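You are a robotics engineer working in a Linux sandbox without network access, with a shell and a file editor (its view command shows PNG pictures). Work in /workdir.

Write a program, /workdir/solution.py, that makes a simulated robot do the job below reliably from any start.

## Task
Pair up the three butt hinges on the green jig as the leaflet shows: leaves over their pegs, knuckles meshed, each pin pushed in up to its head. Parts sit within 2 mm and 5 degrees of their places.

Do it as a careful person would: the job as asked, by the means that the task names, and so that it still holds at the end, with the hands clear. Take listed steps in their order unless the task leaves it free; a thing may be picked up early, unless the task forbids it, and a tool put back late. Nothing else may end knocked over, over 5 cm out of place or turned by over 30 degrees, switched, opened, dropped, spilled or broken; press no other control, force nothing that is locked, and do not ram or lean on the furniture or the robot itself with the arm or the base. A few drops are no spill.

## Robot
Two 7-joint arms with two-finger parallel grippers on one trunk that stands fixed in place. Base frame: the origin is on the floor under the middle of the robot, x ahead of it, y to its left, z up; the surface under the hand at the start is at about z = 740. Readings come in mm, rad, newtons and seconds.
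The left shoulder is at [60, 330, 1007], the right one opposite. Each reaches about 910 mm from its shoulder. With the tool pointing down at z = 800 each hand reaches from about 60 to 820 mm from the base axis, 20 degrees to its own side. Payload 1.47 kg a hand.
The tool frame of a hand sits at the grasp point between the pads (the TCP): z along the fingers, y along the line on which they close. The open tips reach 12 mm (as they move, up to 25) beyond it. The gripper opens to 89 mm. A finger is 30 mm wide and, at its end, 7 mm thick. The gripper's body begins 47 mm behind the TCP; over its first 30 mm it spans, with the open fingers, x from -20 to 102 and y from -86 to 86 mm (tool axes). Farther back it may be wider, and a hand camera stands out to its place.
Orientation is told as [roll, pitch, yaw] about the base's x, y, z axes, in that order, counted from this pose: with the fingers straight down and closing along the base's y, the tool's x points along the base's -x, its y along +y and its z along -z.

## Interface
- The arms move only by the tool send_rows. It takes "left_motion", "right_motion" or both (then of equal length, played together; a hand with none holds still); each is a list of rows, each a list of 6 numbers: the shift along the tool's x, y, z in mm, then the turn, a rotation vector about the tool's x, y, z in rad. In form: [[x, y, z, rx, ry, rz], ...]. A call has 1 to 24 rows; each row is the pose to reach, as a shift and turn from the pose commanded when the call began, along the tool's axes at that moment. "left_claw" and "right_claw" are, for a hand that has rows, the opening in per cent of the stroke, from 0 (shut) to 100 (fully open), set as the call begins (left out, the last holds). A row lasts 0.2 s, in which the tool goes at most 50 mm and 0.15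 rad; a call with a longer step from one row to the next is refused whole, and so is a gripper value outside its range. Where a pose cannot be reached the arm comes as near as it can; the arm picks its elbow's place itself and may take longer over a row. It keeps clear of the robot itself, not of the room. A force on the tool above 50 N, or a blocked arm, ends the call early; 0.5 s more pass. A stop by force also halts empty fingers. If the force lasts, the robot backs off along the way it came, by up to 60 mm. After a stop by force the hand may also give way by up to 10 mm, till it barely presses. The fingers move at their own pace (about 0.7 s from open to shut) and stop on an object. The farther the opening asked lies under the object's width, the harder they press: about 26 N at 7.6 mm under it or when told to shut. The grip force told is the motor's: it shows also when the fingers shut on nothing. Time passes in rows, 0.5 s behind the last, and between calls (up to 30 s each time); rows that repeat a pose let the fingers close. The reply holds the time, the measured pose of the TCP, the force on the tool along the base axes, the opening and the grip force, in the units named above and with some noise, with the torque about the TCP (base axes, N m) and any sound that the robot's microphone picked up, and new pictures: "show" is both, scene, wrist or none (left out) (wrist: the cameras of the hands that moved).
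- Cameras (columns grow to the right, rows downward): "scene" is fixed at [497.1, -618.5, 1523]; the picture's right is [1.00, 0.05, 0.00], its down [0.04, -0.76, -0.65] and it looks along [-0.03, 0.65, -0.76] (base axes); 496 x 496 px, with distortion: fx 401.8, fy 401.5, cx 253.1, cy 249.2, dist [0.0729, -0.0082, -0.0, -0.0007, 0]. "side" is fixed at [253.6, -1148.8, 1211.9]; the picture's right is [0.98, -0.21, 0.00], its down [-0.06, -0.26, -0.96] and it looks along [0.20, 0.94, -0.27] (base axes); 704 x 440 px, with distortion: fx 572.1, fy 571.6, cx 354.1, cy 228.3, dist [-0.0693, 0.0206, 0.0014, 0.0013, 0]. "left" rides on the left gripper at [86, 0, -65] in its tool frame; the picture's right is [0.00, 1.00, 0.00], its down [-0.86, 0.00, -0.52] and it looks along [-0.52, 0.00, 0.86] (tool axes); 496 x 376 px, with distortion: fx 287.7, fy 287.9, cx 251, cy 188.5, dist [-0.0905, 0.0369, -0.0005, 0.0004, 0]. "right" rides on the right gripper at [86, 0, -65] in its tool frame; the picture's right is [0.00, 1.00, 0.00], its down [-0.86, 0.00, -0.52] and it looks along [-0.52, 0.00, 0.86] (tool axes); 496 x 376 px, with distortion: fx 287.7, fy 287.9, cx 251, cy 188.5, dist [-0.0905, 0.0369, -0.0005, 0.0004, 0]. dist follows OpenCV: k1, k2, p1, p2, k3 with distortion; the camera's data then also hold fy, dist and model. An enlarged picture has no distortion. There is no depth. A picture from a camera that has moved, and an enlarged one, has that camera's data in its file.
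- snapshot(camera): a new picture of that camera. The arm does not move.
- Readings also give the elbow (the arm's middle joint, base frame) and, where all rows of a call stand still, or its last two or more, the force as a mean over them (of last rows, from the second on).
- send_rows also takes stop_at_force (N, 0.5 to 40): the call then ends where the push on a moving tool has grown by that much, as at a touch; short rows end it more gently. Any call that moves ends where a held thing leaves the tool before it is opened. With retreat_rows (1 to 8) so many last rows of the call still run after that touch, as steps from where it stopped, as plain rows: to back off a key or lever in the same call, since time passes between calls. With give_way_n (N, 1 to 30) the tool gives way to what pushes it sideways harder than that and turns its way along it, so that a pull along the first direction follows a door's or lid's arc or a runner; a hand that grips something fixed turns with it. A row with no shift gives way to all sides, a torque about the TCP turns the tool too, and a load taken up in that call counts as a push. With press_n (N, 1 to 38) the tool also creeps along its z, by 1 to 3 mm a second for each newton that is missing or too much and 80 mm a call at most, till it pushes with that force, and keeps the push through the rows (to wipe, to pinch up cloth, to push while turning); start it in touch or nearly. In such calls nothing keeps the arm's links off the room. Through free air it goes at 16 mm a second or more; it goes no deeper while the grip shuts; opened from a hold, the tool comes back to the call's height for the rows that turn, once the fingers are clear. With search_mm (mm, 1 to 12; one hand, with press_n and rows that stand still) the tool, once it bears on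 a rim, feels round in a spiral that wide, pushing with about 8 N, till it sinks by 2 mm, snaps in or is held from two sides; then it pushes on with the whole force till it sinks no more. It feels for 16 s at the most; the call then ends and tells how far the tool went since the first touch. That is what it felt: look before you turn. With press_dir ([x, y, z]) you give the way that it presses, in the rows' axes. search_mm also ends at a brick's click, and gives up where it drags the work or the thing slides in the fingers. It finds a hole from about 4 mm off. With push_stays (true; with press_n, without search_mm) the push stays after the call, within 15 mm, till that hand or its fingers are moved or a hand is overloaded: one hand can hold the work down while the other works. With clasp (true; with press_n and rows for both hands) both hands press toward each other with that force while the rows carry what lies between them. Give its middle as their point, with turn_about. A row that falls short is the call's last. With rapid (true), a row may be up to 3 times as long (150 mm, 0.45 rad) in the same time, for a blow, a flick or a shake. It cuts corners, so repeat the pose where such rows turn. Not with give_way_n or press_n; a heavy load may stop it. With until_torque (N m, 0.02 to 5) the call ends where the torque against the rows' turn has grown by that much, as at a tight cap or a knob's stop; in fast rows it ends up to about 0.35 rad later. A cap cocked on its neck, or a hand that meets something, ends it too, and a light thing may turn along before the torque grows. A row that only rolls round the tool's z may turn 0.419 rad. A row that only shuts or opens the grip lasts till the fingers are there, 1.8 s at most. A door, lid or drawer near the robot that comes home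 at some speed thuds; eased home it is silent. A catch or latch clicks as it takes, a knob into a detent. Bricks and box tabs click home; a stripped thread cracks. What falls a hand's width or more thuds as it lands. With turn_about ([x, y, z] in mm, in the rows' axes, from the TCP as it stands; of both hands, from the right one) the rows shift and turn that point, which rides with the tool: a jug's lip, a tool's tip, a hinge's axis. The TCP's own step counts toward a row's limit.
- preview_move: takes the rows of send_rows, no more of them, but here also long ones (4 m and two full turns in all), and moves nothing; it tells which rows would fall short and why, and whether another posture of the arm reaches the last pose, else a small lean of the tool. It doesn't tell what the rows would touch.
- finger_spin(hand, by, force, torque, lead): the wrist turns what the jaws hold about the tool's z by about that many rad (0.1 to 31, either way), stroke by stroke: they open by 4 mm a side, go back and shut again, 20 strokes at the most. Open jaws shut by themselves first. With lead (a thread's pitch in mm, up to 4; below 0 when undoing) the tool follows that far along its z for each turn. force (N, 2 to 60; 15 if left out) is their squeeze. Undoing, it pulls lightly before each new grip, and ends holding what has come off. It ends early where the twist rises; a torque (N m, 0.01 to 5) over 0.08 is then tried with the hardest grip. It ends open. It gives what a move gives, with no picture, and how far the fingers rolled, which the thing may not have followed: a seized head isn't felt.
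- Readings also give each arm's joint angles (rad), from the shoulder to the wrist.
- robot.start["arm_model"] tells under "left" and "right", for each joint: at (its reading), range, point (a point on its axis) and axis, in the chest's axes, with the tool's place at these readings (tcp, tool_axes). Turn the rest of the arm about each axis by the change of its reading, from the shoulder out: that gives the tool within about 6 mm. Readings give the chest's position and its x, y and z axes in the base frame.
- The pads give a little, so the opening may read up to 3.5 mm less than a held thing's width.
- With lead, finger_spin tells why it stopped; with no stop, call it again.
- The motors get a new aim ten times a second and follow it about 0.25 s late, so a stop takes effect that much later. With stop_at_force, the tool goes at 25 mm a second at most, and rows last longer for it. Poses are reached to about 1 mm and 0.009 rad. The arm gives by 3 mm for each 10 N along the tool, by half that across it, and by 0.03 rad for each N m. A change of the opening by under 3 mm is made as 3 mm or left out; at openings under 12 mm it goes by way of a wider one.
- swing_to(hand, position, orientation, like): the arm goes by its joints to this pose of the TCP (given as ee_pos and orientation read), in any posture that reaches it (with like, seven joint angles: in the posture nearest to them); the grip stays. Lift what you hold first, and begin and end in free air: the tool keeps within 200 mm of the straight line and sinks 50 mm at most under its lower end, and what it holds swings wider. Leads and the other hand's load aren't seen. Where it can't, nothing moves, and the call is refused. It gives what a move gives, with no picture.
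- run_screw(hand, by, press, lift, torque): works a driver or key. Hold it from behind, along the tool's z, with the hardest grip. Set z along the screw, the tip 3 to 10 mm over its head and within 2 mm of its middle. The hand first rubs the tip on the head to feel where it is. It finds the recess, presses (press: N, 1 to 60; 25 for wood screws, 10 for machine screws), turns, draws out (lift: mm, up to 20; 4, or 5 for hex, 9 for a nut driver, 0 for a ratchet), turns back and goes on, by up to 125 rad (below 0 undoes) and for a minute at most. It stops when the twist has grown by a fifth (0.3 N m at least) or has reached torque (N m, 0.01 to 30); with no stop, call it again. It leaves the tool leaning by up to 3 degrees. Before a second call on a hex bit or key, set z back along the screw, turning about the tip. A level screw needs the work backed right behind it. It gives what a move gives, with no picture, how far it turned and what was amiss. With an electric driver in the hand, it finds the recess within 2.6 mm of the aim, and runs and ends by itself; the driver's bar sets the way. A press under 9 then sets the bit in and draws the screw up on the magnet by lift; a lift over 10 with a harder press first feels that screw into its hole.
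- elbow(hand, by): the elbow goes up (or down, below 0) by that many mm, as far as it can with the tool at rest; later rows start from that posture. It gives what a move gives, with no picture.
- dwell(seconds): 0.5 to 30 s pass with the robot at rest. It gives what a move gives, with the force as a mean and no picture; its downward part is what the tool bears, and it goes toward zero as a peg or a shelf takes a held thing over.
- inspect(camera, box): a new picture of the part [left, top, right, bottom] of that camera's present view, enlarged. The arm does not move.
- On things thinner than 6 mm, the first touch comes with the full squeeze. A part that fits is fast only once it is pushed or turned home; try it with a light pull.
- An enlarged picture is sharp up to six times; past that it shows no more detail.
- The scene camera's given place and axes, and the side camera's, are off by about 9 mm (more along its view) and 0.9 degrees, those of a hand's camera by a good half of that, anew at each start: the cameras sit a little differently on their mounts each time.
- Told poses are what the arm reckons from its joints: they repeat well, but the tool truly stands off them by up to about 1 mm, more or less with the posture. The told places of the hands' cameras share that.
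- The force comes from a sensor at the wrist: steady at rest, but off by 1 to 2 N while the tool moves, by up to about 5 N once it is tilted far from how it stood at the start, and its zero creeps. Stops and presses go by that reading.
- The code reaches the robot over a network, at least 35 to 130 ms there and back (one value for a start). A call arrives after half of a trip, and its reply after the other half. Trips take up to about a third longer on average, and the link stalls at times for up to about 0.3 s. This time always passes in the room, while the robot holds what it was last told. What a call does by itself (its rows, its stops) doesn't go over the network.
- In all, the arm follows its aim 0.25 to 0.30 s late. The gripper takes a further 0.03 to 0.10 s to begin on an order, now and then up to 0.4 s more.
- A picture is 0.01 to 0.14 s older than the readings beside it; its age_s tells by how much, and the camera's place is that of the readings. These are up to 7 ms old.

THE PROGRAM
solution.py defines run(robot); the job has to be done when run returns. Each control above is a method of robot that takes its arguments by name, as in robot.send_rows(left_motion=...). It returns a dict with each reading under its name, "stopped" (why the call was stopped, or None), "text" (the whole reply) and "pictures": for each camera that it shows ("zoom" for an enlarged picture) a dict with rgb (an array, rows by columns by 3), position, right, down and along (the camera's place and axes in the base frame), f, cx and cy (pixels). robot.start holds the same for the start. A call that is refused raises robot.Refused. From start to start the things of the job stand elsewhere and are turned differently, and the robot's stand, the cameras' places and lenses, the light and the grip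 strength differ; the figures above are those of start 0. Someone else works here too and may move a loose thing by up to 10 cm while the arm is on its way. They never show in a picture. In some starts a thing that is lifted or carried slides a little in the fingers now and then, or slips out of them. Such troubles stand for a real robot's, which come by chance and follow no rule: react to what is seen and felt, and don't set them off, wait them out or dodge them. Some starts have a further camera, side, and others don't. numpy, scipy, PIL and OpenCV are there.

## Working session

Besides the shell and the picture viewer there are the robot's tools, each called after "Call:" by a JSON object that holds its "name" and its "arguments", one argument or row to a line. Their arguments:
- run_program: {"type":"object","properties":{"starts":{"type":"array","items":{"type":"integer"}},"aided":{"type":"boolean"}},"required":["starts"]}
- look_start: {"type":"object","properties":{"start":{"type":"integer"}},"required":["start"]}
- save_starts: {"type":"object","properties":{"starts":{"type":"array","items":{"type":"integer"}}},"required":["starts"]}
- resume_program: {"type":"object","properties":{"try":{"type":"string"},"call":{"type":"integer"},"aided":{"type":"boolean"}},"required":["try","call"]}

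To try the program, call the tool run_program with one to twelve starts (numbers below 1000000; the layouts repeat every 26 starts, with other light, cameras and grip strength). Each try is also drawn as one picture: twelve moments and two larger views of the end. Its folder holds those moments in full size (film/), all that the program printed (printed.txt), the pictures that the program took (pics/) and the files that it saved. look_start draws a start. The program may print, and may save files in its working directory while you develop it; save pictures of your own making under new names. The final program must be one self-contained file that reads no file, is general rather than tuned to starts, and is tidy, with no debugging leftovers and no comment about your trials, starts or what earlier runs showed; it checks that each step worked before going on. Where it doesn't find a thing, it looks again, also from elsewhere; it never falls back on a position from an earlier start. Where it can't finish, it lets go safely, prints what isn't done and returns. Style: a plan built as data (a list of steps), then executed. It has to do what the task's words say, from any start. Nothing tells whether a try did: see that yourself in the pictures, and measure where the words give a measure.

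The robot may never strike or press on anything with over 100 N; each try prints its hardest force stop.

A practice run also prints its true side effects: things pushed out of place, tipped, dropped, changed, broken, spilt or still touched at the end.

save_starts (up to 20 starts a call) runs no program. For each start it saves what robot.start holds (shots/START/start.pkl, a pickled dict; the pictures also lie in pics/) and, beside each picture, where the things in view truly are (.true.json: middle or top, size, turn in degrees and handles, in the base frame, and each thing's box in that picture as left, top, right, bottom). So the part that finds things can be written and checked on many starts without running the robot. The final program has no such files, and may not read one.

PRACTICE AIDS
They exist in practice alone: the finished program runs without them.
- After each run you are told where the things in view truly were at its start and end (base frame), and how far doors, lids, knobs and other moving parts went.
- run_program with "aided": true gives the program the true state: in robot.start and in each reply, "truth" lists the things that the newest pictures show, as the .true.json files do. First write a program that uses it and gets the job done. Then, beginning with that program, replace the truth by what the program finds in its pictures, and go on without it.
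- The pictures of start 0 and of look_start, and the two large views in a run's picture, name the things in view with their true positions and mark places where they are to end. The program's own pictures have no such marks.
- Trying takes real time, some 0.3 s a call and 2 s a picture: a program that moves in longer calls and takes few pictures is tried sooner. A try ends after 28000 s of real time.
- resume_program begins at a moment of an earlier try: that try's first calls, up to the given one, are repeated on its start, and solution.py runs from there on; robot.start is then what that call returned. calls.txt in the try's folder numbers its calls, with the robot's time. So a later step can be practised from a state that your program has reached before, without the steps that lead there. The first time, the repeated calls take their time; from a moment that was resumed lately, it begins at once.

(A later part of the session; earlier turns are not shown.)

Call:
{"name": "run_program", "arguments": {
  "starts": [58,60,61,62,63,64,78,79,80,81,82,83],
  "aided": true
}}

```text
start 58: the program ran to its end; ended at 521 s after 349 calls; force stops 0; side effects: none; picture: runs/051_start58/film.png
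truly, at the start (base frame, mm): steel three-knuckle leaf middle [699.0, 252.0, 768.0], turned 93.0 degrees; steel two-knuckle leaf middle [505.0, -233.0, 768.0], turned -81.0 degrees; steel button-head pin middle [675.0, -241.0, 765.0], turned -80.0 degrees; brass three-knuckle leaf middle [691.0, 396.0, 768.0], turned 93.0 degrees; brass two-knuckle leaf middle [516.0, -305.0, 768.0], turned -81.0 degrees; brass button-head pin middle [678.0, -292.0, 765.0], turned -80.0 degrees; black three-knuckle leaf middle [695.0, 324.0, 768.0], turned 93.0 degrees; black two-knuckle leaf middle [495.0, -162.0, 768.0], turned -81.0 degrees; black button-head pin middle [682.0, -342.0, 765.0], turned -80.0 degrees; parts board middle [505.0, -233.0, 751.0], turned -81.0 degrees; parts board middle [695.0, 324.0, 751.0], turned -87.0 degrees; pin cradle middle [676.0, -292.0, 752.0], turned -80.0 degrees
truly, at the end (base frame, mm): steel three-knuckle leaf middle [714.0, 104.0, 780.0], turned 90.0 degrees; steel two-knuckle leaf middle [714.0, 72.0, 780.0], turned -90.0 degrees; steel button-head pin middle [708.0, 88.0, 780.0], turned -90.0 degrees; brass three-knuckle leaf middle [708.0, 4.0, 780.0], turned 90.0 degrees; brass two-knuckle leaf middle [708.0, -25.0, 780.0], turned -90.0 degrees; brass button-head pin middle [702.0, -10.0, 780.0], turned -90.0 degrees; black three-knuckle leaf middle [702.0, -95.0, 780.0], turned 91.0 degrees; black two-knuckle leaf middle [702.0, -121.0, 780.0], turned -90.0 degrees; black button-head pin middle [696.0, -108.0, 780.0], turned -90.0 degrees; parts board middle [505.0, -233.0, 751.0], turned -81.0 degrees; grooved roller middle [579.0, -550.0, 748.0], turned -90.0 degrees; pin cradle middle [676.0, -292.0, 752.0], turned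 -79.0 degrees; parts board middle [695.0, 324.0, 751.0], turned -87.0 degrees; grooved roller middle [564.0, -625.0, 748.0], turned -90.0 degrees
Could not lay the brass two-knuckle leaf over its pegs: it slipped out of the fingers.
All three hinges are paired up.

start 60: the program ran to its end; ended at 533 s after 357 calls; force stops 0; side effects: none; picture: runs/051_start60/film.png
truly, at the start (base frame, mm): steel three-knuckle leaf middle [697.0, 195.0, 768.0], turned 90.0 degrees; steel two-knuckle leaf middle [577.0, -351.0, 768.0], turned -75.0 degrees; steel button-head pin middle [734.0, -266.0, 765.0], turned -83.0 degrees; brass three-knuckle leaf middle [696.0, 339.0, 768.0], turned 90.0 degrees; brass two-knuckle leaf middle [596.0, -421.0, 768.0], turned -75.0 degrees; brass button-head pin middle [734.0, -317.0, 765.0], turned -83.0 degrees; black three-knuckle leaf middle [696.0, 267.0, 768.0], turned 90.0 degrees; black two-knuckle leaf middle [558.0, -282.0, 768.0], turned -75.0 degrees; black button-head pin middle [735.0, -367.0, 765.0], turned -83.0 degrees; parts board middle [577.0, -351.0, 751.0], turned -75.0 degrees; pin cradle middle [732.0, -316.0, 752.0], turned -83.0 degrees; parts board middle [696.0, 267.0, 751.0], turned -90.0 degrees
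truly, at the end (base frame, mm): steel three-knuckle leaf middle [714.0, 54.0, 780.0], turned 90.0 degrees; steel two-knuckle leaf middle [714.0, 22.0, 780.0], turned -90.0 degrees; steel button-head pin middle [707.0, 38.0, 780.0], turned -90.0 degrees; brass three-knuckle leaf middle [708.0, -46.0, 780.0], turned 90.0 degrees; brass two-knuckle leaf middle [708.0, -74.0, 780.0], turned -90.0 degrees; brass button-head pin middle [702.0, -60.0, 780.0], turned -90.0 degrees; black three-knuckle leaf middle [702.0, -145.0, 780.0], turned 90.0 degrees; black two-knuckle leaf middle [702.0, -171.0, 780.0], turned -90.0 degrees; black button-head pin middle [695.0, -158.0, 780.0], turned -90.0 degrees; parts board middle [577.0, -351.0, 751.0], turned -75.0 degrees; grooved roller middle [579.0, -600.0, 748.0], turned -90.0 degrees; parts board middle [696.0, 267.0, 751.0], turned -90.0 degrees; grooved roller middle [564.0, -675.0, 748.0], turned -90.0 degrees
Could not push the black pin in up to its head: it slipped out of the fingers.
All three hinges are paired up.

start 61: the program ran to its end; ended at 492 s after 330 calls; force stops 0; side effects: none; picture: runs/051_start61/film.png
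truly, at the start (base frame, mm): steel three-knuckle leaf middle [607.0, 228.0, 768.0], turned 113.0 degrees; steel two-knuckle leaf middle [573.0, -202.0, 768.0], turned -122.0 degrees; steel button-head pin middle [744.0, -193.0, 765.0], turned -84.0 degrees; brass three-knuckle leaf middle [550.0, 360.0, 768.0], turned 113.0 degrees; brass two-knuckle leaf middle [535.0, -262.0, 768.0], turned -122.0 degrees; brass button-head pin middle [743.0, -243.0, 765.0], turned -84.0 degrees; black three-knuckle leaf middle [578.0, 294.0, 768.0], turned 113.0 degrees; black two-knuckle leaf middle [612.0, -141.0, 768.0], turned -122.0 degrees; black button-head pin middle [742.0, -293.0, 765.0], turned -84.0 degrees; parts board middle [578.0, 294.0, 751.0], turned -67.0 degrees; parts board middle [573.0, -202.0, 751.0], turned -122.0 degrees
truly, at the end (base frame, mm): steel three-knuckle leaf middle [714.0, 154.0, 780.0], turned 90.0 degrees; steel two-knuckle leaf middle [714.0, 122.0, 780.0], turned -90.0 degrees; steel button-head pin middle [707.0, 138.0, 780.0], turned -90.0 degrees; brass three-knuckle leaf middle [708.0, 54.0, 780.0], turned 90.0 degrees; brass two-knuckle leaf middle [708.0, 25.0, 780.0], turned -90.0 degrees; brass button-head pin middle [702.0, 40.0, 780.0], turned -90.0 degrees; black three-knuckle leaf middle [702.0, -45.0, 780.0], turned 90.0 degrees; black two-knuckle leaf middle [702.0, -71.0, 780.0], turned -90.0 degrees; black button-head pin middle [695.0, -58.0, 780.0], turned -90.0 degrees; parts board middle [578.0, 294.0, 751.0], turned -67.0 degrees; parts board middle [573.0, -202.0, 751.0], turned -122.0 degrees; grooved roller middle [579.0, -500.0, 748.0], turned -90.0 degrees; grooved roller middle [564.0, -575.0, 748.0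], turned -90.0 degrees
All three hinges are paired up.

start 62: the program ran to its end; ended at 86 s after 46 calls; force stops 0; side effects: none; picture: runs/051_start62/film.png
truly, at the start (base frame, mm): steel three-knuckle leaf middle [481.0, 74.0, 768.0], turned 109.0 degrees; steel two-knuckle leaf middle [485.0, -192.0, 768.0], turned -100.0 degrees; steel button-head pin middle [662.0, -246.0, 765.0], turned -85.0 degrees; brass three-knuckle leaf middle [435.0, 211.0, 768.0], turned 109.0 degrees; brass two-knuckle leaf middle [472.0, -263.0, 768.0], turned -100.0 degrees; brass button-head pin middle [660.0, -297.0, 765.0], turned -85.0 degrees; black three-knuckle leaf middle [458.0, 142.0, 768.0], turned 109.0 degrees; black two-knuckle leaf middle [499.0, -121.0, 768.0], turned -100.0 degrees; black button-head pin middle [658.0, -347.0, 765.0], turned -85.0 degrees; parts board middle [458.0, 142.0, 751.0], turned -71.0 degrees; parts board middle [485.0, -192.0, 751.0], turned -100.0 degrees
truly, at the end (base frame, mm): steel three-knuckle leaf middle [481.0, 74.0, 768.0], turned 109.0 degrees; steel two-knuckle leaf middle [485.0, -192.0, 768.0], turned -100.0 degrees; steel button-head pin middle [662.0, -246.0, 765.0], turned -85.0 degrees; brass three-knuckle leaf middle [435.0, 211.0, 768.0], turned 109.0 degrees; brass two-knuckle leaf middle [472.0, -263.0, 768.0], turned -100.0 degrees; brass button-head pin middle [660.0, -297.0, 765.0], turned -85.0 degrees; black three-knuckle leaf middle [458.0, 142.0, 768.0], turned 109.0 degrees; black two-knuckle leaf middle [499.0, -121.0, 768.0], turned -100.0 degrees; black button-head pin middle [658.0, -347.0, 765.0], turned -85.0 degrees; parts board middle [485.0, -192.0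, 751.0], turned -100.0 degrees; parts board middle [458.0, 142.0, 751.0], turned -71.0 degrees; grooved roller middle [529.0, -550.0, 748.0], turned -90.0 degrees; pin cradle middle [658.0, -296.0, 752.0], turned -85.0 degrees; grooved roller middle [514.0, -625.0, 748.0], turned -90.0 degrees; grooved roller middle [599.0, -595.0, 748.0], turned -90.0 degrees
Could not calibrate the left camera: the fingers and the jig are not clearly seen.
Could not calibrate the left camera: the fingers and the jig are not clearly seen.
Could not calibrate the left camera: the fingers and the jig are not clearly seen.
Not done: calibrate the left camera; look over the parts on the left; lay the steel three-knuckle leaf over its pegs; lay the steel two-knuckle leaf over its pegs; push the steel pin in up to its head; lay the brass three-knuckle leaf over its pegs; lay the brass two-knuckle leaf over its pegs; push the brass pin in up to its head; lay the black three-knuckle leaf over its pegs; lay the black two-knuckle leaf over its pegs; push the black pin in up to its head; inspect the steel hinge; inspect the brass hinge

start 63: the program ran to its end; ended at 496 s after 330 calls; force stops 0; side effects: none; picture: runs/051_start63/film.png
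truly, at the start (base frame, mm): steel three-knuckle leaf middle [407.0, 110.0, 768.0], turned 67.0 degrees; steel two-knuckle leaf middle [415.0, -235.0, 768.0], turned -108.0 degrees; steel button-head pin middle [630.0, -226.0, 765.0], turned -97.0 degrees; brass three-knuckle leaf middle [464.0, 242.0, 768.0], turned 67.0 degrees; brass two-knuckle leaf middle [393.0, -303.0, 768.0], turned -108.0 degrees; brass button-head pin middle [617.0, -275.0, 765.0], turned -97.0 degrees; black three-knuckle leaf middle [435.0, 176.0, 768.0], turned 67.0 degrees; black two-knuckle leaf middle [437.0, -166.0, 768.0], turned -108.0 degrees; black button-head pin middle [605.0, -324.0, 765.0], turned -97.0 degrees; parts board middle [435.0, 176.0, 751.0], turned -113.0 degrees; parts board middle [415.0, -235.0, 751.0], turned -108.0 degrees; pin cradle middle [615.0, -275.0, 752.0], turned -97.0 degrees
truly, at the end (base frame, mm): steel three-knuckle leaf middle [664.0, 104.0, 780.0], turned 90.0 degrees; steel two-knuckle leaf middle [664.0, 72.0, 780.0], turned -90.0 degrees; steel button-head pin middle [657.0, 88.0, 780.0], turned -90.0 degrees; brass three-knuckle leaf middle [658.0, 5.0, 780.0], turned 90.0 degrees; brass two-knuckle leaf middle [658.0, -25.0, 780.0], turned -90.0 degrees; brass button-head pin middle [651.0, -10.0, 780.0], turned -90.0 degrees; black three-knuckle leaf middle [652.0, -95.0, 780.0], turned 91.0 degrees; black two-knuckle leaf middle [652.0, -121.0, 780.0], turned -90.0 degrees; black button-head pin middle [646.0, -108.0, 780.0], turned -90.0 degrees; parts board middle [415.0, -235.0, 751.0], turned -108.0 degrees; parts board middle [435.0, 176.0, 751.0], turned -113.0 degrees; pin cradle middle [615.0, -275.0, 752.0], turned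 -97.0 degrees; grooved roller middle [529.0, -550.0, 748.0], turned -90.0 degrees; grooved roller middle [514.0, -625.0, 748.0], turned -90.0 degrees; grooved roller middle [599.0, -595.0, 748.0], turned -90.0 degrees
All three hinges are paired up.

start 64: the program ran to its end; ended at 512 s after 333 calls; force stops 0; side effects: none; picture: runs/051_start64/film.png
truly, at the start (base frame, mm): steel three-knuckle leaf middle [582.0, 285.0, 768.0], turned 107.0 degrees; steel two-knuckle leaf middle [506.0, -105.0, 768.0], turned -92.0 degrees; steel button-head pin middle [636.0, -131.0, 765.0], turned -65.0 degrees; brass three-knuckle leaf middle [540.0, 423.0, 768.0], turned 107.0 degrees; brass two-knuckle leaf middle [504.0, -177.0, 768.0], turned -92.0 degrees; brass button-head pin middle [652.0, -179.0, 765.0], turned -65.0 degrees; black three-knuckle leaf middle [561.0, 354.0, 768.0], turned 107.0 degrees; black two-knuckle leaf middle [508.0, -33.0, 768.0], turned -92.0 degrees; black button-head pin middle [668.0, -227.0, 765.0], turned -65.0 degrees; parts board middle [506.0, -105.0, 751.0], turned -92.0 degrees; parts board middle [561.0, 354.0, 751.0], turned -73.0 degrees; pin cradle middle [650.0, -179.0, 752.0], turned -65.0 degrees; grooved roller middle [529.0, -450.0, 748.0], turned -90.0 degrees
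truly, at the end (base frame, mm): steel three-knuckle leaf middle [664.0, 204.0, 780.0], turned 90.0 degrees; steel two-knuckle leaf middle [664.0, 172.0, 780.0], turned -90.0 degrees; steel button-head pin middle [657.0, 188.0, 780.0], turned -90.0 degrees; brass three-knuckle leaf middle [658.0, 104.0, 780.0], turned 90.0 degrees; brass two-knuckle leaf middle [658.0, 75.0, 780.0], turned -90.0 degrees; brass button-head pin middle [652.0, 90.0, 780.0], turned -90.0 degrees; black three-knuckle leaf middle [652.0, 5.0, 780.0], turned 90.0 degrees; black two-knuckle leaf middle [652.0, -21.0, 780.0], turned -90.0 degrees; black button-head pin middle [645.0, -8.0, 780.0], turned -90.0 degrees; parts board middle [506.0, -105.0, 751.0], turned -92.0 degrees; parts board middle [561.0, 354.0, 751.0], turned -73.0 degrees; grooved roller middle [529.0, -450.0, 748.0], turned -90.0 degrees; pin cradle middle [650.0, -179.0, 752.0], turned -65.0 degrees; grooved roller middle [514.0, -525.0, 748.0], turned -90.0 degrees; grooved roller middle [599.0, -495.0, 748.0], turned -90.0 degrees
All three hinges are paired up.

start 78: the program ran to its end; ended at 684 s after 398 calls; force stops 0; side effects: none; picture: runs/051_start78/film.png
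truly, at the start (base frame, mm): steel three-knuckle leaf middle [378.0, 135.0, 768.0], turned 61.0 degrees; steel two-knuckle leaf middle [466.0, -189.0, 768.0], turned -123.0 degrees; steel button-head pin middle [690.0, -162.0, 765.0], turned -94.0 degrees; brass three-knuckle leaf middle [448.0, 260.0, 768.0], turned 61.0 degrees; brass two-knuckle leaf middle [426.0, -249.0, 768.0], turned -123.0 degrees; brass button-head pin middle [681.0, -212.0, 765.0], turned -94.0 degrees; black three-knuckle leaf middle [413.0, 198.0, 768.0], turned 61.0 degrees; black two-knuckle leaf middle [505.0, -129.0, 768.0], turned -123.0 degrees; black button-head pin middle [671.0, -261.0, 765.0], turned -94.0 degrees; parts board middle [413.0, 198.0, 751.0], turned -119.0 degrees; parts board middle [466.0, -189.0, 751.0], turned -123.0 degrees
truly, at the end (base frame, mm): steel three-knuckle leaf middle [664.0, 154.0, 780.0], turned 90.0 degrees; steel two-knuckle leaf middle [664.0, 122.0, 780.0], turned -90.0 degrees; steel button-head pin middle [658.0, 138.0, 780.0], turned -90.0 degrees; brass three-knuckle leaf middle [658.0, 55.0, 780.0], turned 90.0 degrees; brass two-knuckle leaf middle [658.0, 26.0, 780.0], turned -90.0 degrees; brass button-head pin middle [651.0, 40.0, 780.0], turned -90.0 degrees; black three-knuckle leaf middle [652.0, -45.0, 780.0], turned 91.0 degrees; black two-knuckle leaf middle [652.0, -71.0, 780.0], turned -90.0 degrees; black button-head pin middle [646.0, -58.0, 780.0], turned -90.0 degrees; parts board middle [466.0, -189.0, 751.0], turned -123.0 degrees; parts board middle [413.0, 198.0, 751.0], turned -119.0 degrees; grooved roller middle [529.0, -500.0, 748.0], turned -90.0 degrees; pin cradle middle [678.0, -211.0, 752.0],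 turned -94.0 degrees; grooved roller middle [514.0, -575.0, 748.0], turned -90.0 degrees; grooved roller middle [599.0, -545.0, 748.0], turned -90.0 degrees
All three hinges are paired up.

start 79: the program ran to its end; ended at 519 s after 327 calls; force stops 0; side effects: none; picture: runs/051_start79/film.png
truly, at the start (base frame, mm): steel three-knuckle leaf middle [543.0, 152.0, 768.0], turned 82.0 degrees; steel two-knuckle leaf middle [578.0, -256.0, 768.0], turned -123.0 degrees; steel button-head pin middle [745.0, -251.0, 765.0], turned -90.0 degrees; brass three-knuckle leaf middle [564.0, 294.0, 768.0], turned 82.0 degrees; brass two-knuckle leaf middle [539.0, -317.0, 768.0], turned -123.0 degrees; brass button-head pin middle [739.0, -301.0, 765.0], turned -90.0 degrees; black three-knuckle leaf middle [554.0, 223.0, 768.0], turned 82.0 degrees; black two-knuckle leaf middle [617.0, -196.0, 768.0], turned -123.0 degrees; black button-head pin middle [733.0, -351.0, 765.0], turned -90.0 degrees; parts board middle [578.0, -256.0, 751.0], turned -123.0 degrees; parts board middle [554.0, 223.0, 751.0], turned -98.0 degrees; pin cradle middle [737.0, -301.0, 752.0], turned -90.0 degrees; grooved roller middle [579.0, -550.0, 748.0], turned -90.0 degrees; grooved roller middle [649.0, -595.0, 748.0], turned -90.0 degrees; grooved roller middle [564.0, -625.0, 748.0], turned -90.0 degrees
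truly, at the end (base frame, mm): steel three-knuckle leaf middle [714.0, 104.0, 780.0], turned 90.0 degrees; steel two-knuckle leaf middle [714.0, 72.0, 780.0], turned -90.0 degrees; steel button-head pin middle [708.0, 88.0, 780.0], turned -90.0 degrees; brass three-knuckle leaf middle [708.0, 4.0, 780.0], turned 90.0 degrees; brass two-knuckle leaf middle [708.0, -25.0, 780.0], turned -90.0 degrees; brass button-head pin middle [702.0, -10.0, 780.0], turned -90.0 degrees; black three-knuckle leaf middle [702.0, -95.0, 780.0], turned 90.0 degrees; black two-knuckle leaf middle [702.0, -121.0, 780.0], turned -90.0 degrees; black button-head pin middle [695.0, -108.0, 780.0], turned -90.0 degrees; parts board middle [554.0, 223.0, 751.0], turned -98.0 degrees; parts board middle [578.0, -256.0, 751.0], turned -123.0 degrees; grooved roller middle [579.0, -550.0, 748.0], turned -90.0 degrees; grooved roller middle [564.0, -625.0, 748.0], turned -90.0 degrees
All three hinges are paired up.

start 80: the program ran to its end; ended at 491 s after 327 calls; force stops 0; side effects: none; picture: runs/051_start80/film.png
truly, at the start (base frame, mm): steel three-knuckle leaf middle [535.0, 74.0, 768.0], turned 111.0 degrees; steel two-knuckle leaf middle [490.0, -315.0, 768.0], turned -124.0 degrees; steel button-head pin middle [692.0, -271.0, 765.0], turned -81.0 degrees; brass three-knuckle leaf middle [485.0, 208.0, 768.0], turned 111.0 degrees; brass two-knuckle leaf middle [450.0, -374.0, 768.0], turned -124.0 degrees; brass button-head pin middle [694.0, -321.0, 765.0], turned -81.0 degrees; black three-knuckle leaf middle [510.0, 141.0, 768.0], turned 111.0 degrees; black two-knuckle leaf middle [531.0, -255.0, 768.0], turned -124.0 degrees; black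 button-head pin middle [696.0, -372.0, 765.0], turned -81.0 degrees; parts board middle [510.0, 141.0, 751.0], turned -69.0 degrees; parts board middle [490.0, -315.0, 751.0], turned -124.0 degrees
truly, at the end (base frame, mm): steel three-knuckle leaf middle [664.0, 104.0, 780.0], turned 90.0 degrees; steel two-knuckle leaf middle [664.0, 72.0, 780.0], turned -90.0 degrees; steel button-head pin middle [658.0, 88.0, 780.0], turned -90.0 degrees; brass three-knuckle leaf middle [658.0, 4.0, 780.0], turned 90.0 degrees; brass two-knuckle leaf middle [658.0, -25.0, 780.0], turned -90.0 degrees; brass button-head pin middle [652.0, -10.0, 780.0], turned -90.0 degrees; black three-knuckle leaf middle [652.0, -95.0, 780.0], turned 91.0 degrees; black two-knuckle leaf middle [652.0, -121.0, 780.0], turned -90.0 degrees; black button-head pin middle [646.0, -108.0, 780.0], turned -90.0 degrees; parts board middle [490.0, -315.0, 751.0], turned -124.0 degrees; parts board middle [510.0, 141.0, 751.0], turned -69.0 degrees; grooved roller middle [529.0, -550.0, 748.0], turned -90.0 degrees; pin cradle middle [692.0, -321.0, 752.0], turned -81.0 degrees; grooved roller middle [514.0, -625.0, 748.0], turned -90.0 degrees; grooved roller middle [599.0, -595.0, 748.0], turned -90.0 degrees
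All three hinges are paired up.

start 81: the program ran to its end; ended at 533 s after 347 calls; force stops 0; side effects: none; picture: runs/051_start81/film.png
truly, at the start (base frame, mm): steel three-knuckle leaf middle [472.0, 322.0, 768.0], turned 53.0 degrees; steel two-knuckle leaf middle [422.0, -161.0, 768.0], turned -107.0 degrees; steel button-head pin middle [701.0, -157.0, 765.0], turned -84.0 degrees; brass three-knuckle leaf middle [559.0, 437.0, 768.0], turned 53.0 degrees; brass two-knuckle leaf middle [402.0, -230.0, 768.0], turned -107.0 degrees; brass button-head pin middle [701.0, -208.0, 765.0], turned -84.0 degrees; black three-knuckle leaf middle [515.0, 380.0, 768.0], turned 53.0 degrees; black two-knuckle leaf middle [443.0, -92.0, 768.0], turned -107.0 degrees; black button-head pin middle [700.0, -258.0, 765.0], turned -84.0 degrees; pin cradle middle [699.0, -207.0, 752.0], turned -84.0 degrees; grooved roller middle [529.0, -450.0, 748.0], turned -90.0 degrees; parts board middle [422.0, -161.0, 751.0], turned -107.0 degrees; grooved roller middle [599.0, -495.0, 748.0], turned -90.0 degrees; black slide block middle [689.0, -505.0, 754.0], turned -90.0 degrees; grooved roller middle [514.0, -525.0, 748.0], turned -90.0 degrees; grooved roller middle [604.0, -575.0, 748.0], turned -90.0 degrees
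truly, at the end (base frame, mm): steel three-knuckle leaf middle [664.0, 204.0, 780.0], turned 90.0 degrees; steel two-knuckle leaf middle [664.0, 172.0, 780.0], turned -90.0 degrees; steel button-head pin middle [657.0, 188.0, 780.0], turned -90.0 degrees; brass three-knuckle leaf middle [658.0, 104.0, 780.0], turned 90.0 degrees; brass two-knuckle leaf middle [658.0, 76.0, 780.0], turned -90.0 degrees; brass button-head pin middle [562.0, 90.0, 745.0], turned -88.0 degrees; black three-knuckle leaf middle [515.0, 380.0, 768.0], turned 53.0 degrees; black two-knuckle leaf middle [443.0, -92.0, 768.0], turned -107.0 degrees; black button-head pin middle [700.0, -258.0, 765.0], turned -84.0 degrees; parts board middle [422.0, -161.0, 751.0], turned -107.0 degrees; parts board middle [515.0, 380.0, 751.0], turned -127.0 degrees; grooved roller middle [529.0, -450.0, 748.0], turned -90.0 degrees; grooved roller middle [514.0, -525.0, 748.0], turned -90.0 degrees; pin cradle middle [699.0, -208.0, 752.0], turned -84.0 degrees; grooved roller middle [599.0, -495.0, 748.0], turned -90.0 degrees
Could not push the brass pin in up to its head: it slipped out of the fingers.
Could not push the brass pin in up to its head: it slipped out of the fingers.
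Could not push the brass pin in up to its head: the brass pin is not in its place.
Could not push the brass pin in up to its head: the brass pin is not in its place.
Could not push the brass pin in up to its head: the brass pin is not in its place.
Could not push the brass pin in up to its head: the brass pin is not in its place.
Could not push the brass pin in up to its head: the brass pin is not in its place.
Could not push the brass pin in up to its head: the brass pin is not in its place.
Not done: push the brass pin in up to its head; lay the black three-knuckle leaf over its pegs; lay the black two-knuckle leaf over its pegs; push the black pin in up to its head; inspect the steel hinge; inspect the brass hinge

start 82: the program ran to its end; ended at 498 s after 330 calls; force stops 0; side effects: none; picture: runs/051_start82/film.png
truly, at the start (base frame, mm): steel three-knuckle leaf middle [518.0, 31.0, 768.0], turned 100.0 degrees; steel two-knuckle leaf middle [453.0, -242.0, 768.0], turned -96.0 degrees; steel button-head pin middle [672.0, -284.0, 765.0], turned -64.0 degrees; brass three-knuckle leaf middle [493.0, 173.0, 768.0], turned 100.0 degrees; brass two-knuckle leaf middle [446.0, -313.0, 768.0], turned -96.0 degrees; brass button-head pin middle [688.0, -332.0, 765.0], turned -64.0 degrees; black three-knuckle leaf middle [505.0, 102.0, 768.0], turned 100.0 degrees; black two-knuckle leaf middle [460.0, -170.0, 768.0], turned -96.0 degrees; black button-head pin middle [705.0, -379.0, 765.0], turned -64.0 degrees; parts board middle [505.0, 102.0, 751.0], turned -80.0 degrees; parts board middle [453.0, -242.0, 751.0], turned -96.0 degrees
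truly, at the end (base frame, mm): steel three-knuckle leaf middle [714.0, 54.0, 780.0], turned 90.0 degrees; steel two-knuckle leaf middle [714.0, 22.0, 780.0], turned -90.0 degrees; steel button-head pin middle [708.0, 38.0, 780.0], turned -90.0 degrees; brass three-knuckle leaf middle [708.0, -46.0, 780.0], turned 90.0 degrees; brass two-knuckle leaf middle [708.0, -75.0, 780.0], turned -90.0 degrees; brass button-head pin middle [702.0, -60.0, 780.0], turned -90.0 degrees; black three-knuckle leaf middle [702.0, -145.0, 780.0], turned 91.0 degrees; black two-knuckle leaf middle [702.0, -171.0, 780.0], turned -90.0 degrees; black button-head pin middle [696.0, -158.0, 780.0], turned -90.0 degrees; parts board middle [453.0, -242.0, 751.0], turned -96.0 degrees; parts board middle [505.0, 102.0, 751.0], turned -80.0 degrees; grooved roller middle [579.0, -600.0, 748.0], turned -90.0 degrees; pin cradle middle [686.0, -332.0, 752.0], turned -64.0 degrees; grooved roller middle [564.0, -675.0, 748.0], turned -90.0 degrees
All three hinges are paired up.

start 83: the program ran to its end; ended at 720 s after 463 calls; force stops 0; side effects: none; picture: runs/051_start83/film.png
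truly, at the start (base frame, mm): steel three-knuckle leaf middle [700.0, 321.0, 768.0], turned 70.0 degrees; steel two-knuckle leaf middle [600.0, -262.0, 768.0], turned -66.0 degrees; steel button-head pin middle [754.0, -176.0, 765.0], turned -90.0 degrees; brass three-knuckle leaf middle [749.0, 457.0, 768.0], turned 70.0 degrees; brass two-knuckle leaf middle [630.0, -328.0, 768.0], turned -66.0 degrees; brass button-head pin middle [749.0, -226.0, 765.0], turned -90.0 degrees; black three-knuckle leaf middle [724.0, 389.0, 768.0], turned 70.0 degrees; black two-knuckle leaf middle [571.0, -197.0, 768.0], turned -66.0 degrees; black button-head pin middle [743.0, -276.0, 765.0], turned -90.0 degrees; grooved roller middle [614.0, -575.0, 748.0], turned -90.0 degrees; grooved roller middle [619.0, -650.0, 748.0], turned -90.0 degrees; brass wire guide middle [609.0, -735.0, 756.0], turned -90.0 degrees; grooved roller middle [629.0, -500.0, 748.0], turned -90.0 degrees
truly, at the end (base frame, mm): steel three-knuckle leaf middle [764.0, 154.0, 780.0], turned 90.0 degrees; steel two-knuckle leaf middle [764.0, 122.0, 780.0], turned -90.0 degrees; steel button-head pin middle [758.0, 138.0, 780.0], turned -90.0 degrees; brass three-knuckle leaf middle [758.0, 54.0, 780.0], turned 90.0 degrees; brass two-knuckle leaf middle [758.0, 25.0, 780.0], turned -90.0 degrees; brass button-head pin middle [752.0, 40.0, 780.0], turned -90.0 degrees; black three-knuckle leaf middle [752.0, -45.0, 780.0], turned 90.0 degrees; black two-knuckle leaf middle [752.0, -71.0, 780.0], turned -90.0 degrees; black button-head pin middle [745.0, -58.0, 780.0], turned -90.0 degrees; parts board middle [600.0, -262.0, 751.0], turned -66.0 degrees; grooved roller middle [629.0, -500.0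, 748.0], turned -90.0 degrees
Could not inspect the steel hinge: the steel pin is not in its place.
Could not push the steel pin in up to its head: the steel pin is not in its place.
Could not push the steel pin in up to its head: the steel pin is not in its place.
Could not push the steel pin in up to its head: the steel pin is not in its place.
Could not push the steel pin in up to its head: the steel pin is not in its place.
Could not push the steel pin in up to its head: the steel pin is not in its place.
Could not push the steel pin in up to its head: the steel pin is not in its place.
Could not push the steel pin in up to its head: the steel pin is not in its place.
Not done: push the steel pin in up to its head; inspect the steel hinge; inspect the brass hinge
```

```bash
cd /workdir && grep -A12 "== calibrate the left" runs/051_start62/dev.txt | head -14 | cut -c1-200; echo; grep -A60 "== push the brass pin" runs/051_start81/dev.txt | grep -v "CROSS\|f[0-9]* confirm\|f[0-9]* recog" | cut -c1-170 | head -75
```

```text
== calibrate the left camera call 17 t 28.3
   f5 calibrate [0.2 0.0 -0.2|1 -4 -2]  sup 0.59/0.9 0.57/1.0
   f6 calibrate [-1.6 1.2 3.0|-2 -1 -5]  sup 0.64/1.0 0.31/0.9 0.07/0.9 0.52/0.9 0.55/1.0
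   f7 calibrate [-2.1 1.8 1.1|-2 -1 -5] [0.7 0.3 0.8|-3 -3 0] [0.1 0.3 0.1|-2 -1 1]  sup 0.77/1.0 0.43/0.9 0.30/0.9 0.56/0.9 0.56/1.0
   f8 calibrate [0.9 -1.2 0.1|-12 -9 -1] [-3.4 2.2 0.0|-0 1 -5] [0.8 0.4 0.7|-0 -0 -0]  sup 0.84/1.0 0.56/0.9 0.90/0.9 0.67/0.9 0.61/1.0
SETBACK c27 calibrate the left camera : Setback the fingers and the jig are not clearly seen 
== calibrate the left camera call 27 t 49.2
   f9 calibrate [0.2 -0.0 -0.2|0 -3 -2]  sup 0.57/0.9 0.57/1.0
   f10 calibrate [-0.6 1.1 2.8|-2 -1 -4]  sup 0.67/1.0 0.29/0.9 0.08/0.9 0.51/0.9 0.55/1.0
   f11 calibrate [-1.1 1.6 1.1|-2 -1 -5] [0.7 0.3 0.6|-3 -3 0] [-0.0 0.2 0.3|-3 0 1]  sup 0.80/1.0 0.43/0.9 0.32/0.9 0.54/0.9 0.56/1.0
   f12 calibrate [0.9 -1.2 0.1|-11 -10 -1] [-2.3 2.4 0.1|-0 0 -5] [0.5 0.4 0.6|-0 -0 0]  sup 0.84/1.0 0.55/0.9 0.88/0.9 0.63/0.9 0.61/1.0
SETBACK c36 calibrate the left camera : Setback the fingers and the jig are not clearly seen 
== calibrate the left camera call 36 t 65.0
   f13 calibrate [0.2 0.2 -0.2|3 -4 -2]  sup 0.59/0.9 0.58/1.0

== push the brass pin in up to its head call 179 t 271.2
  RECOG c186 brass pin q 1.00 v2 (664 -211 765 h6 p0 r-0) truth-est [ 0.4 -0.9 -0.3] yaw -0 tilt 11
  GRIP right fitting_grip yaw 0.11 lean 0.75 roll -0.00 width 13 spare 10 ease 1.00
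   f106 grasp [0.0 -0.4 -0.2|0 -1 2]  sup 0.93/1.0
   c191 grasp r [ 647.5 -213.2  784.8] err [0.4 0.1 0.2|-1 3 5] F [-0.1, -0.6, 0.4] gap 23.6  
   c192 gap 12.8 F [0.0, -0.2, 0.4] 
   SLIDE c194 carry brass button-head pin [ -8.4  -0.1 -44.1] tilt 11 -> 34 at [693.0, -208.0, 765.0] gap 0.0
   STOP c194 send_rows stopped in row 3 (right hand): the held thing left the tool; the commanded pose is now the measured one
   c194 carry_low r [ 647.6 -213.6  828.5] err [0.4 0.2 0.2|-1 0 1] F [0.0, -0.4, 0.3] gap 0.0 stopped in row 3 (right hand): the held thing left the tool; the commanded 
   c195 gap 22.8 F [0.1, -0.3, 0.2] 
SETBACK c195 push the brass pin in up to its head : Setback it slipped out of the fingers 
== push the brass pin in up to its head call 195 t 293.3
  RECOG c202 brass pin q 1.02 v2 (656 -211 765 h6 p0 r-0) truth-est [ 0.3 -1.  -0.4] yaw -0 tilt 34
  RECOG c209 brass pin q 0.98 v4 (656 -211 766 h6 p-0 r0) truth-est [ 0.3 -1.  -0.7] yaw -0 tilt 34
  GRIP right fitting_grip yaw 0.11 lean 0.75 roll -0.00 width 13 spare 10 ease 1.00
   f112 grasp [0.0 -0.2 -0.5|-0 2 1]  sup 0.89/1.0
   c215 grasp r [ 639.2 -213.4  784.7] err [-0.1 -0.4 -0.1|4 -5 -3] F [-0.1, -0.5, 0.2] gap 22.8  
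   c216 gap 12.8 F [-0.1, -0.5, 0.0] 
   f117 measure_load [-0.5 -0.1 0.2|0 -1 0] [-0.3 -0.3 -1.1|-0 -30 6]  sup 0.85/0.5 0.79/0.4 0.64/0.5 0.52/0.3 0.70/0.6 0.74/0.6 0.88/1.0
  HELD c222 [-0.3 -0.3 -1.1|4 -30 7] sups 88 82 77 truth-est [ 0.9 -0.2 -0.5] yaw -0 tilt 33 
   f122 measure_load [0.2 -0.4 -0.0|1 -2 1] [-0.4 0.0 -0.6|1 0 -1] [0.3 -0.0 1.3|-0 24 0]  sup 0.84/0.4 0.89/0.2 0.85/0.3 0.47/0.3 0.79/0.4 0.89/0.3 0.82/0.5 0.93/0.4 0.9
  HELD c225 [0.3 -0.0 1.3|-5 24 1] sups 97 90 89 truth-est [-0.3 -0.2 -0.2] yaw 1 tilt 33 
   f127 measure_load [0.1 0.1 0.0|1 -1 0] [-0.4 0.1 -0.7|1 0 -1] [-0.1 -0.0 -0.2|-0 -2 0]  sup 0.85/0.4 0.90/0.2 0.78/0.3 0.30/0.3 0.84/0.4 0.86/0.4 0.81/0.5 0.91/0.4 0.9
  HELD c228 [-0.1 -0.0 -0.2|-0 -2 0] sups 97 90 88 truth-est [-0.1 -0.1 -0.2] yaw 0 tilt 33 
   SLIDE c229 carry brass button-head pin [ -3.7   0.2 -35.9] tilt 33 -> 35 at [562.0, 90.0, 745.0] gap 0.0
   STOP c229 send_rows stopped in row 11 (right hand): the held thing left the tool; the commanded pose is now the measured one
   c229 enter_pin r [512.   90.1 800.5] err [-6.2 -0.3 0.3|-6 -2 -1] F [-0.4, -0.7, 0.3] gap 0.0 stopped in row 11 (right hand): the held thing left the tool; the command
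   c230 gap 22.8 F [-0.3, -0.4, 0.2] 
SETBACK c231 push the brass pin in up to its head : Setback it slipped out of the fingers 
== push the brass pin in up to its head call 231 t 341.5
   f129 seat_offset [0.1 -0.2 -0.7|3 -0 10]  sup 0.87/0.9
  SEAT c235 brass three-knuckle leaf [0.1 -0.2 -0.7|3 -0 10] truth-est [-0.1 -1.2 -0.3] yaw 0 tilt 0
   f131 seat_offset [0.4 -0.1 -1.9|-10 -5 0]  sup 0.85/0.9
  SEAT c235 brass two-knuckle leaf [0.4 -0.1 -1.9|-10 -5 0] truth-est [ 0.  -0.2 -0.3] yaw 0 tilt 0
   f133 seat_offset [-0.2 0.0 0.0|0 -0 -1]  sup 0.60/0.7
   f134 seat_offset [-0.5 -0.0 0.0|0 -0 -1]  sup 0.58/0.7
   f135 seat_offset [0.0 -0.0 -0.0|0 -0 -1]  sup 0.55/0.7
   f136 seat_offset [0.1 -0.0 -0.0|0 -0 -0]  sup 0.57/0.7
  SEAT c235 brass pin [-70.2 0.0 0.0|0 -0 -1] truth-est [-89.   -0.7 -35.3] yaw 2 tilt 35
   c239 push_home r [500.3  91.1 792.6] err [0.2 0.1 -0.2|-0 -1 2] F [0.0, -0.4, 0.2] gap 0.0  
   c240 push_home r [568.4  91.3 791.8] err [-0.1 0.4 -1.1|4 -2 -6] F [-0.1, -0.4, 0.3] gap 0.0  
   c241 push_home r [580.   90.6 793.3] err [-0.3 -0.2 0.4|-0 -2 2] F [0.0, -0.4, 0.1] gap 0.0  
   f138 seat_offset [0.1 -0.3 -0.6|2 -0 10]  sup 0.83/0.9
  SEAT c246 brass three-knuckle leaf [0.1 -0.3 -0.6|2 -0 10] truth-est [-0.3 -1.1 -0.4] yaw 0 tilt 0
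   f140 seat_offset [0.4 -0.0 -1.9|-13 -10 3]  sup 0.84/0.9
  SEAT c246 brass two-knuckle leaf [0.4 -0.0 -1.9|-13 -10 3] truth-est [-0.2  0.  -0.4] yaw 0 tilt 0
   f142 seat_offset [0.1 0.1 -0.0|0 0 3]  sup 0.44/0.7
   f143 seat_offset [0.3 0.1 0.0|-0 -0 3]  sup 0.43/0.7
   f144 seat_offset [0.1 0.1 -0.0|0 0 3]  sup 0.44/0.7
   f145 seat_offset [-0.1 0.1 0.0|-0 0 3]  sup 0.43/0.7
  SEAT c246 brass pin [-67.9 0.1 -0.0|0 0 3] truth-est [-89.2  -0.5 -35.4] yaw 2 tilt 35
   f148 seat_offset [0.1 0.1 -0.0|0 0 3]  sup 0.00/0.8 0.46/0.7
   f149 seat_offset [-0.3 0.1 -0.0|0 0 3]  sup 0.02/0.9 0.43/0.7
   f150 seat_offset [0.1 0.1 -0.0|0 0 3]  sup 0.00/0.8 0.42/0.7
   f151 seat_offset [-0.1 0.1 -0.0|0 0 2]  sup 0.01/0.8 0.43/0.7
  SEAT c250 brass pin False truth-est [-89.2  -0.5 -35.4] yaw 2 tilt 35
SETBACK c250 push the brass pin in up to its head : Setback the brass pin is not in its place 
== push the brass pin in up to its head call 250 t 372.6
   f153 seat_offset [0.1 -0.3 -0.9|-1 -5 7]  sup 0.80/0.9
  SEAT c254 brass three-knuckle leaf [0.1 -0.3 -0.9|-1 -5 7] truth-est [-0.4 -1.2 -0.6] yaw 0 tilt 0
   f155 seat_offset [0.2 -0.0 -1.3|-0 -4 2]  sup 0.83/0.9
  SEAT c254 brass two-knuckle leaf [0.2 -0.0 -1.3|-0 -4 2] truth-est [-0.3 -0.  -0.7] yaw 0 tilt 0
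   f157 seat_offset [-0.1 -0.0 0.0|-0 0 0]  sup 0.26/0.7
   f158 seat_offset [-0.3 -0.0 0.0|-0 0 0]  sup 0.23/0.7
   f159 seat_offset [-0.4 -0.0 -0.0|-0 0 0]  sup 0.26/0.7
   f160 seat_offset [-0.0 0.0 -0.0|0 -0 0]  sup 0.23/0.7
  SEAT c254 brass pin [-71.1 -0.0 0.0|-0 0 0] truth-est [-89.3  -0.6 -35.6] yaw 2 tilt 35
   c258 push_home r [499.8  91.1 793.4] err [0.3 0.1 0.2|3 3 1] F [-0.3, -0.4, 0.4] gap 0.0  
   c259 push_home r [568.5  91.2 793.3] err [-0.2 0.4 0.1|3 1 1] F [-0.1, -0.6, 0.2] gap 0.0  
   c260 push_home r [581.   90.5 792.5] err [0.4 -0.3 -0.7|-7 -2 -5] F [0.0, -0.5, 0.4] gap 0.0  
   f162 seat_offset [0.1 -0.3 -0.6|3 -2 9]  sup 0.81/0.9
  SEAT c265 brass three-knuckle leaf [0.1 -0.3 -0.6|3 -2 9] truth-est [-0.2 -1.3 -0.5] yaw 0 tilt 0
   f164 seat_offset [0.3 0.0 -1.4|-7 -0 2]  sup 0.86/0.9
  SEAT c265 brass two-knuckle leaf [0.3 0.0 -1.4|-7 -0 2] truth-est [-0.1 -0.1 -0.6] yaw 0 tilt 0
   f166 seat_offset [-0.6 -0.1 0.0|0 0 3]  sup 0.52/0.7
```

```bash
cd /workdir && grep -B12 -A32 "== inspect the steel" runs/051_start83/dev.txt | cut -c1-150 | tail -34; grep "SEAT.*steel pin" runs/051_start83/dev.txt | cut -c1-130 | head -5; echo; grep "RECOG\|^==" runs/051_start78/dev.txt | cut -c1-150
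```

```text
  SEAT c320 black pin [-0.0 0.1 0.0|0 -0 -0] truth-est [-1.3  0.4 -0.7] yaw -0 tilt 12
== inspect the steel hinge call 320 t 493.4
   f208 seat_offset [0.7 0.1 -1.1|-4 -6 4]  sup 0.80/0.8
  SEAT c324 steel three-knuckle leaf [0.7 0.1 -1.1|-4 -6 4] truth-est [-0.9  0.5 -2.1] yaw 0 tilt 0
   f210 seat_offset [0.9 -0.1 -1.5|-6 -10 -7]  sup 0.77/0.8
  SEAT c324 steel two-knuckle leaf [0.9 -0.1 -1.5|-6 -10 -7] truth-est [-0.8  0.5 -2. ] yaw 0 tilt 0
   f212 seat_offset [0.6 0.0 0.0|0 0 -0]  sup 0.56/0.2
   f213 seat_offset [0.6 0.0 0.0|-0 0 0]  sup 0.72/0.2
   f214 seat_offset [-0.3 0.0 -0.0|0 -0 0]  sup 0.72/0.2
   f215 seat_offset [-1.2 0.0 -0.0|-0 -0 -0]  sup 0.65/0.2
  SEAT c324 steel pin [2.6 0.0 0.0|-0 0 0] truth-est [-0.9  0.5 -2. ] yaw 0 tilt 11
   f218 seat_offset [0.9 -0.0 -0.1|-0 0 -0]  sup 0.65/0.2 0.46/0.2
   f219 seat_offset [0.6 -0.0 -0.1|0 -0 0]  sup 0.78/0.2 0.72/0.2
   f220 seat_offset [-0.3 -0.0 -0.1|0 -0 0]  sup 0.79/0.2 0.71/0.2
   f221 seat_offset [-1.3 -0.0 -0.1|0 -0 0]  sup 0.71/0.2 0.72/0.2
  SEAT c328 steel pin [2.7 -0.0 -0.1|0 -0 0] truth-est [-0.9  0.5 -2. ] yaw 0 tilt 11
SETBACK c328 inspect the steel hinge : Setback the steel pin is not in its place 
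== push the steel pin in up to its head call 328 t 504.4
   f223 seat_offset [0.5 0.1 -0.7|-5 -7 5]  sup 0.81/0.9
  SEAT c332 steel three-knuckle leaf [0.5 0.1 -0.7|-5 -7 5] truth-est [-1.   0.4 -2.1] yaw 0 tilt 0
   f225 seat_offset [1.1 -0.3 -1.8|-6 -11 -9]  sup 0.83/0.8
  SEAT c332 steel two-knuckle leaf [1.1 -0.3 -1.8|-6 -11 -9] truth-est [-0.9  0.4 -2.1] yaw 0 tilt 0
   f227 seat_offset [0.3 -0.0 0.0|0 0 -0]  sup 0.69/0.2
   f228 seat_offset [0.6 -0.0 0.0|-0 0 -0]  sup 0.79/0.2
   f229 seat_offset [-0.2 -0.0 -0.0|-0 -0 0]  sup 0.73/0.2
   f230 seat_offset [-1.0 -0.0 -0.0|0 -0 0]  sup 0.66/0.2
  SEAT c332 steel pin [2.6 -0.0 0.0|-0 0 -0] truth-est [-1.   0.4 -2.1] yaw 0 tilt 11
   c336 push_home r [670.8 137.5 794.5] err [-0.5 -0.2 -0.6|-6 -2 -4] F [0.4, -0.3, 0.0] gap 0.0  
   c337 push_home r [675.5 137.2 795.4] err [0.2 -0.5 0.3|6 -2 1] F [0.3, -0.5, 0.2] gap 0.0  
   c338 push_home r [678.5 138.9 794.2] err [-2.8 1.2 -0.9|-6 -5 -5] F [-5.1, -2.0, 0.6] gap 0.0  
   f232 seat_offset [0.6 -0.1 -0.9|0 -4 9]  sup 0.78/0.9
  SEAT c343 steel three-knuckle leaf [0.6 -0.1 -0.9|0 -4 9] truth-est [-0.9  0.4 -2.3] yaw 0 tilt 0
   f234 seat_offset [0.9 -0.1 -1.3|-2 -9 -8]  sup 0.79/0.8
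  SEAT c343 steel two-knuckle leaf [0.9 -0.1 -1.3|-2 -9 -8] truth-est [-0.8  0.6 -2.1] yaw 0 tilt 0
  SEAT c114 steel pin [-7.7 0.0 -0.0|0 0 0] truth-est [-10.    0.7  -1.3] yaw 0 tilt 11
  SEAT c125 steel pin [2.4 -0.2 0.0|-0 0 0] truth-est [-0.8  0.5 -1.7] yaw 0 tilt 11
  SEAT c324 steel pin [2.6 0.0 0.0|-0 0 0] truth-est [-0.9  0.5 -2. ] yaw 0 tilt 11
  SEAT c328 steel pin [2.7 -0.0 -0.1|0 -0 0] truth-est [-0.9  0.5 -2. ] yaw 0 tilt 11
  SEAT c332 steel pin [2.6 -0.0 0.0|-0 0 -0] truth-est [-1.   0.4 -2.1] yaw 0 tilt 11

== find the jig call 0 t None
== calibrate the right camera call 4 t 8.6
== look over the parts on the right call 14 t 22.6
== calibrate the left camera call 17 t 28.3
== look over the parts on the left call 27 t 50.5
== lay the steel three-knuckle leaf over its pegs call 30 t 57.0
  RECOG c36 steel three-knuckle leaf q 0.00 v2 False 
  RECOG c48 steel three-knuckle leaf q 0.00 v2 False 
  RECOG c58 steel three-knuckle leaf q 0.54 v2 (457 -165 760 h147 p1 r2) truth-est [-70.5 313.3   1.3] yaw -176 tilt 0
  RECOG c64 steel three-knuckle leaf q 0.64 v2 (450 -213 766 h147 p-1 r-179) truth-est [-80.6 335.1   7.9] yaw -176 tilt 0
  RECOG c70 steel three-knuckle leaf q 0.00 v4 False 
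  RECOG c76 steel three-knuckle leaf q 0.00 v2 False 
  RECOG c82 steel three-knuckle leaf q 0.52 v2 (457 -165 760 h147 p-1 r2) truth-est [-70.7 313.4   1.5] yaw -176 tilt 0
  RECOG c88 steel three-knuckle leaf q 0.63 v2 (450 -213 768 h147 p-2 r-175) truth-est [-80.3 335.1   7.1] yaw -176 tilt 0
  RECOG c94 steel three-knuckle leaf q 0.00 v4 False 
  RECOG c104 steel three-knuckle leaf q 0.82 v2 (371 121 762 h-29 p0 r0) truth-est [-0.6  0.5  0.3] yaw -0 tilt 0
== lay the steel two-knuckle leaf over its pegs call 123 t 267.1
  RECOG c131 steel two-knuckle leaf q 0.89 v2 (475 -176 763 h-33 p0 r-0) truth-est [ 0.1  0.  -0.8] yaw 0 tilt 0
== push the steel pin in up to its head call 150 t 305.9
  RECOG c157 steel pin q 0.99 v2 (648 -160 765 h-4 p0 r0) truth-est [-0.6  0.8  0.1] yaw 0 tilt 11
== lay the brass three-knuckle leaf over its pegs call 193 t 372.1
  RECOG c201 brass three-knuckle leaf q 0.85 v2 (441 248 761 h-29 p0 r0) truth-est [-0.4 -0.2  0.7] yaw -0 tilt 0
== lay the brass two-knuckle leaf over its pegs call 220 t 412.8
  RECOG c228 brass two-knuckle leaf q 0.89 v2 (434 -237 762 h-33 p0 r-0) truth-est [-0.4  0.3  0.4] yaw 0 tilt 0
== push the brass pin in up to its head call 247 t 451.8
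  RECOG c254 brass pin q 1.00 v2 (644 -210 765 h-4 p0 r-0) truth-est [ 0.5  0.2 -0.2] yaw -0 tilt 11
== lay the black three-knuckle leaf over its pegs call 289 t 517.1
  RECOG c297 black three-knuckle leaf q 0.85 v2 (407 186 761 h-29 p-0 r0) truth-est [-0.6  0.8  0.6] yaw 0 tilt 0
== lay the black two-knuckle leaf over its pegs call 316 t 558.4
  RECOG c324 black two-knuckle leaf q 0.90 v2 (512 -118 762 h-33 p-0 r0) truth-est [-0.1 -0.1  0.3] yaw 0 tilt 0
== push the black pin in up to its head call 343 t 598.3
  RECOG c350 black pin q 0.94 v2 (640 -260 765 h-4 p0 r0) truth-est [ 0.1  0.7 -0.5] yaw 0 tilt 11
== inspect the steel hinge call 388 t 668.0
== inspect the brass hinge call 392 t 673.2
```

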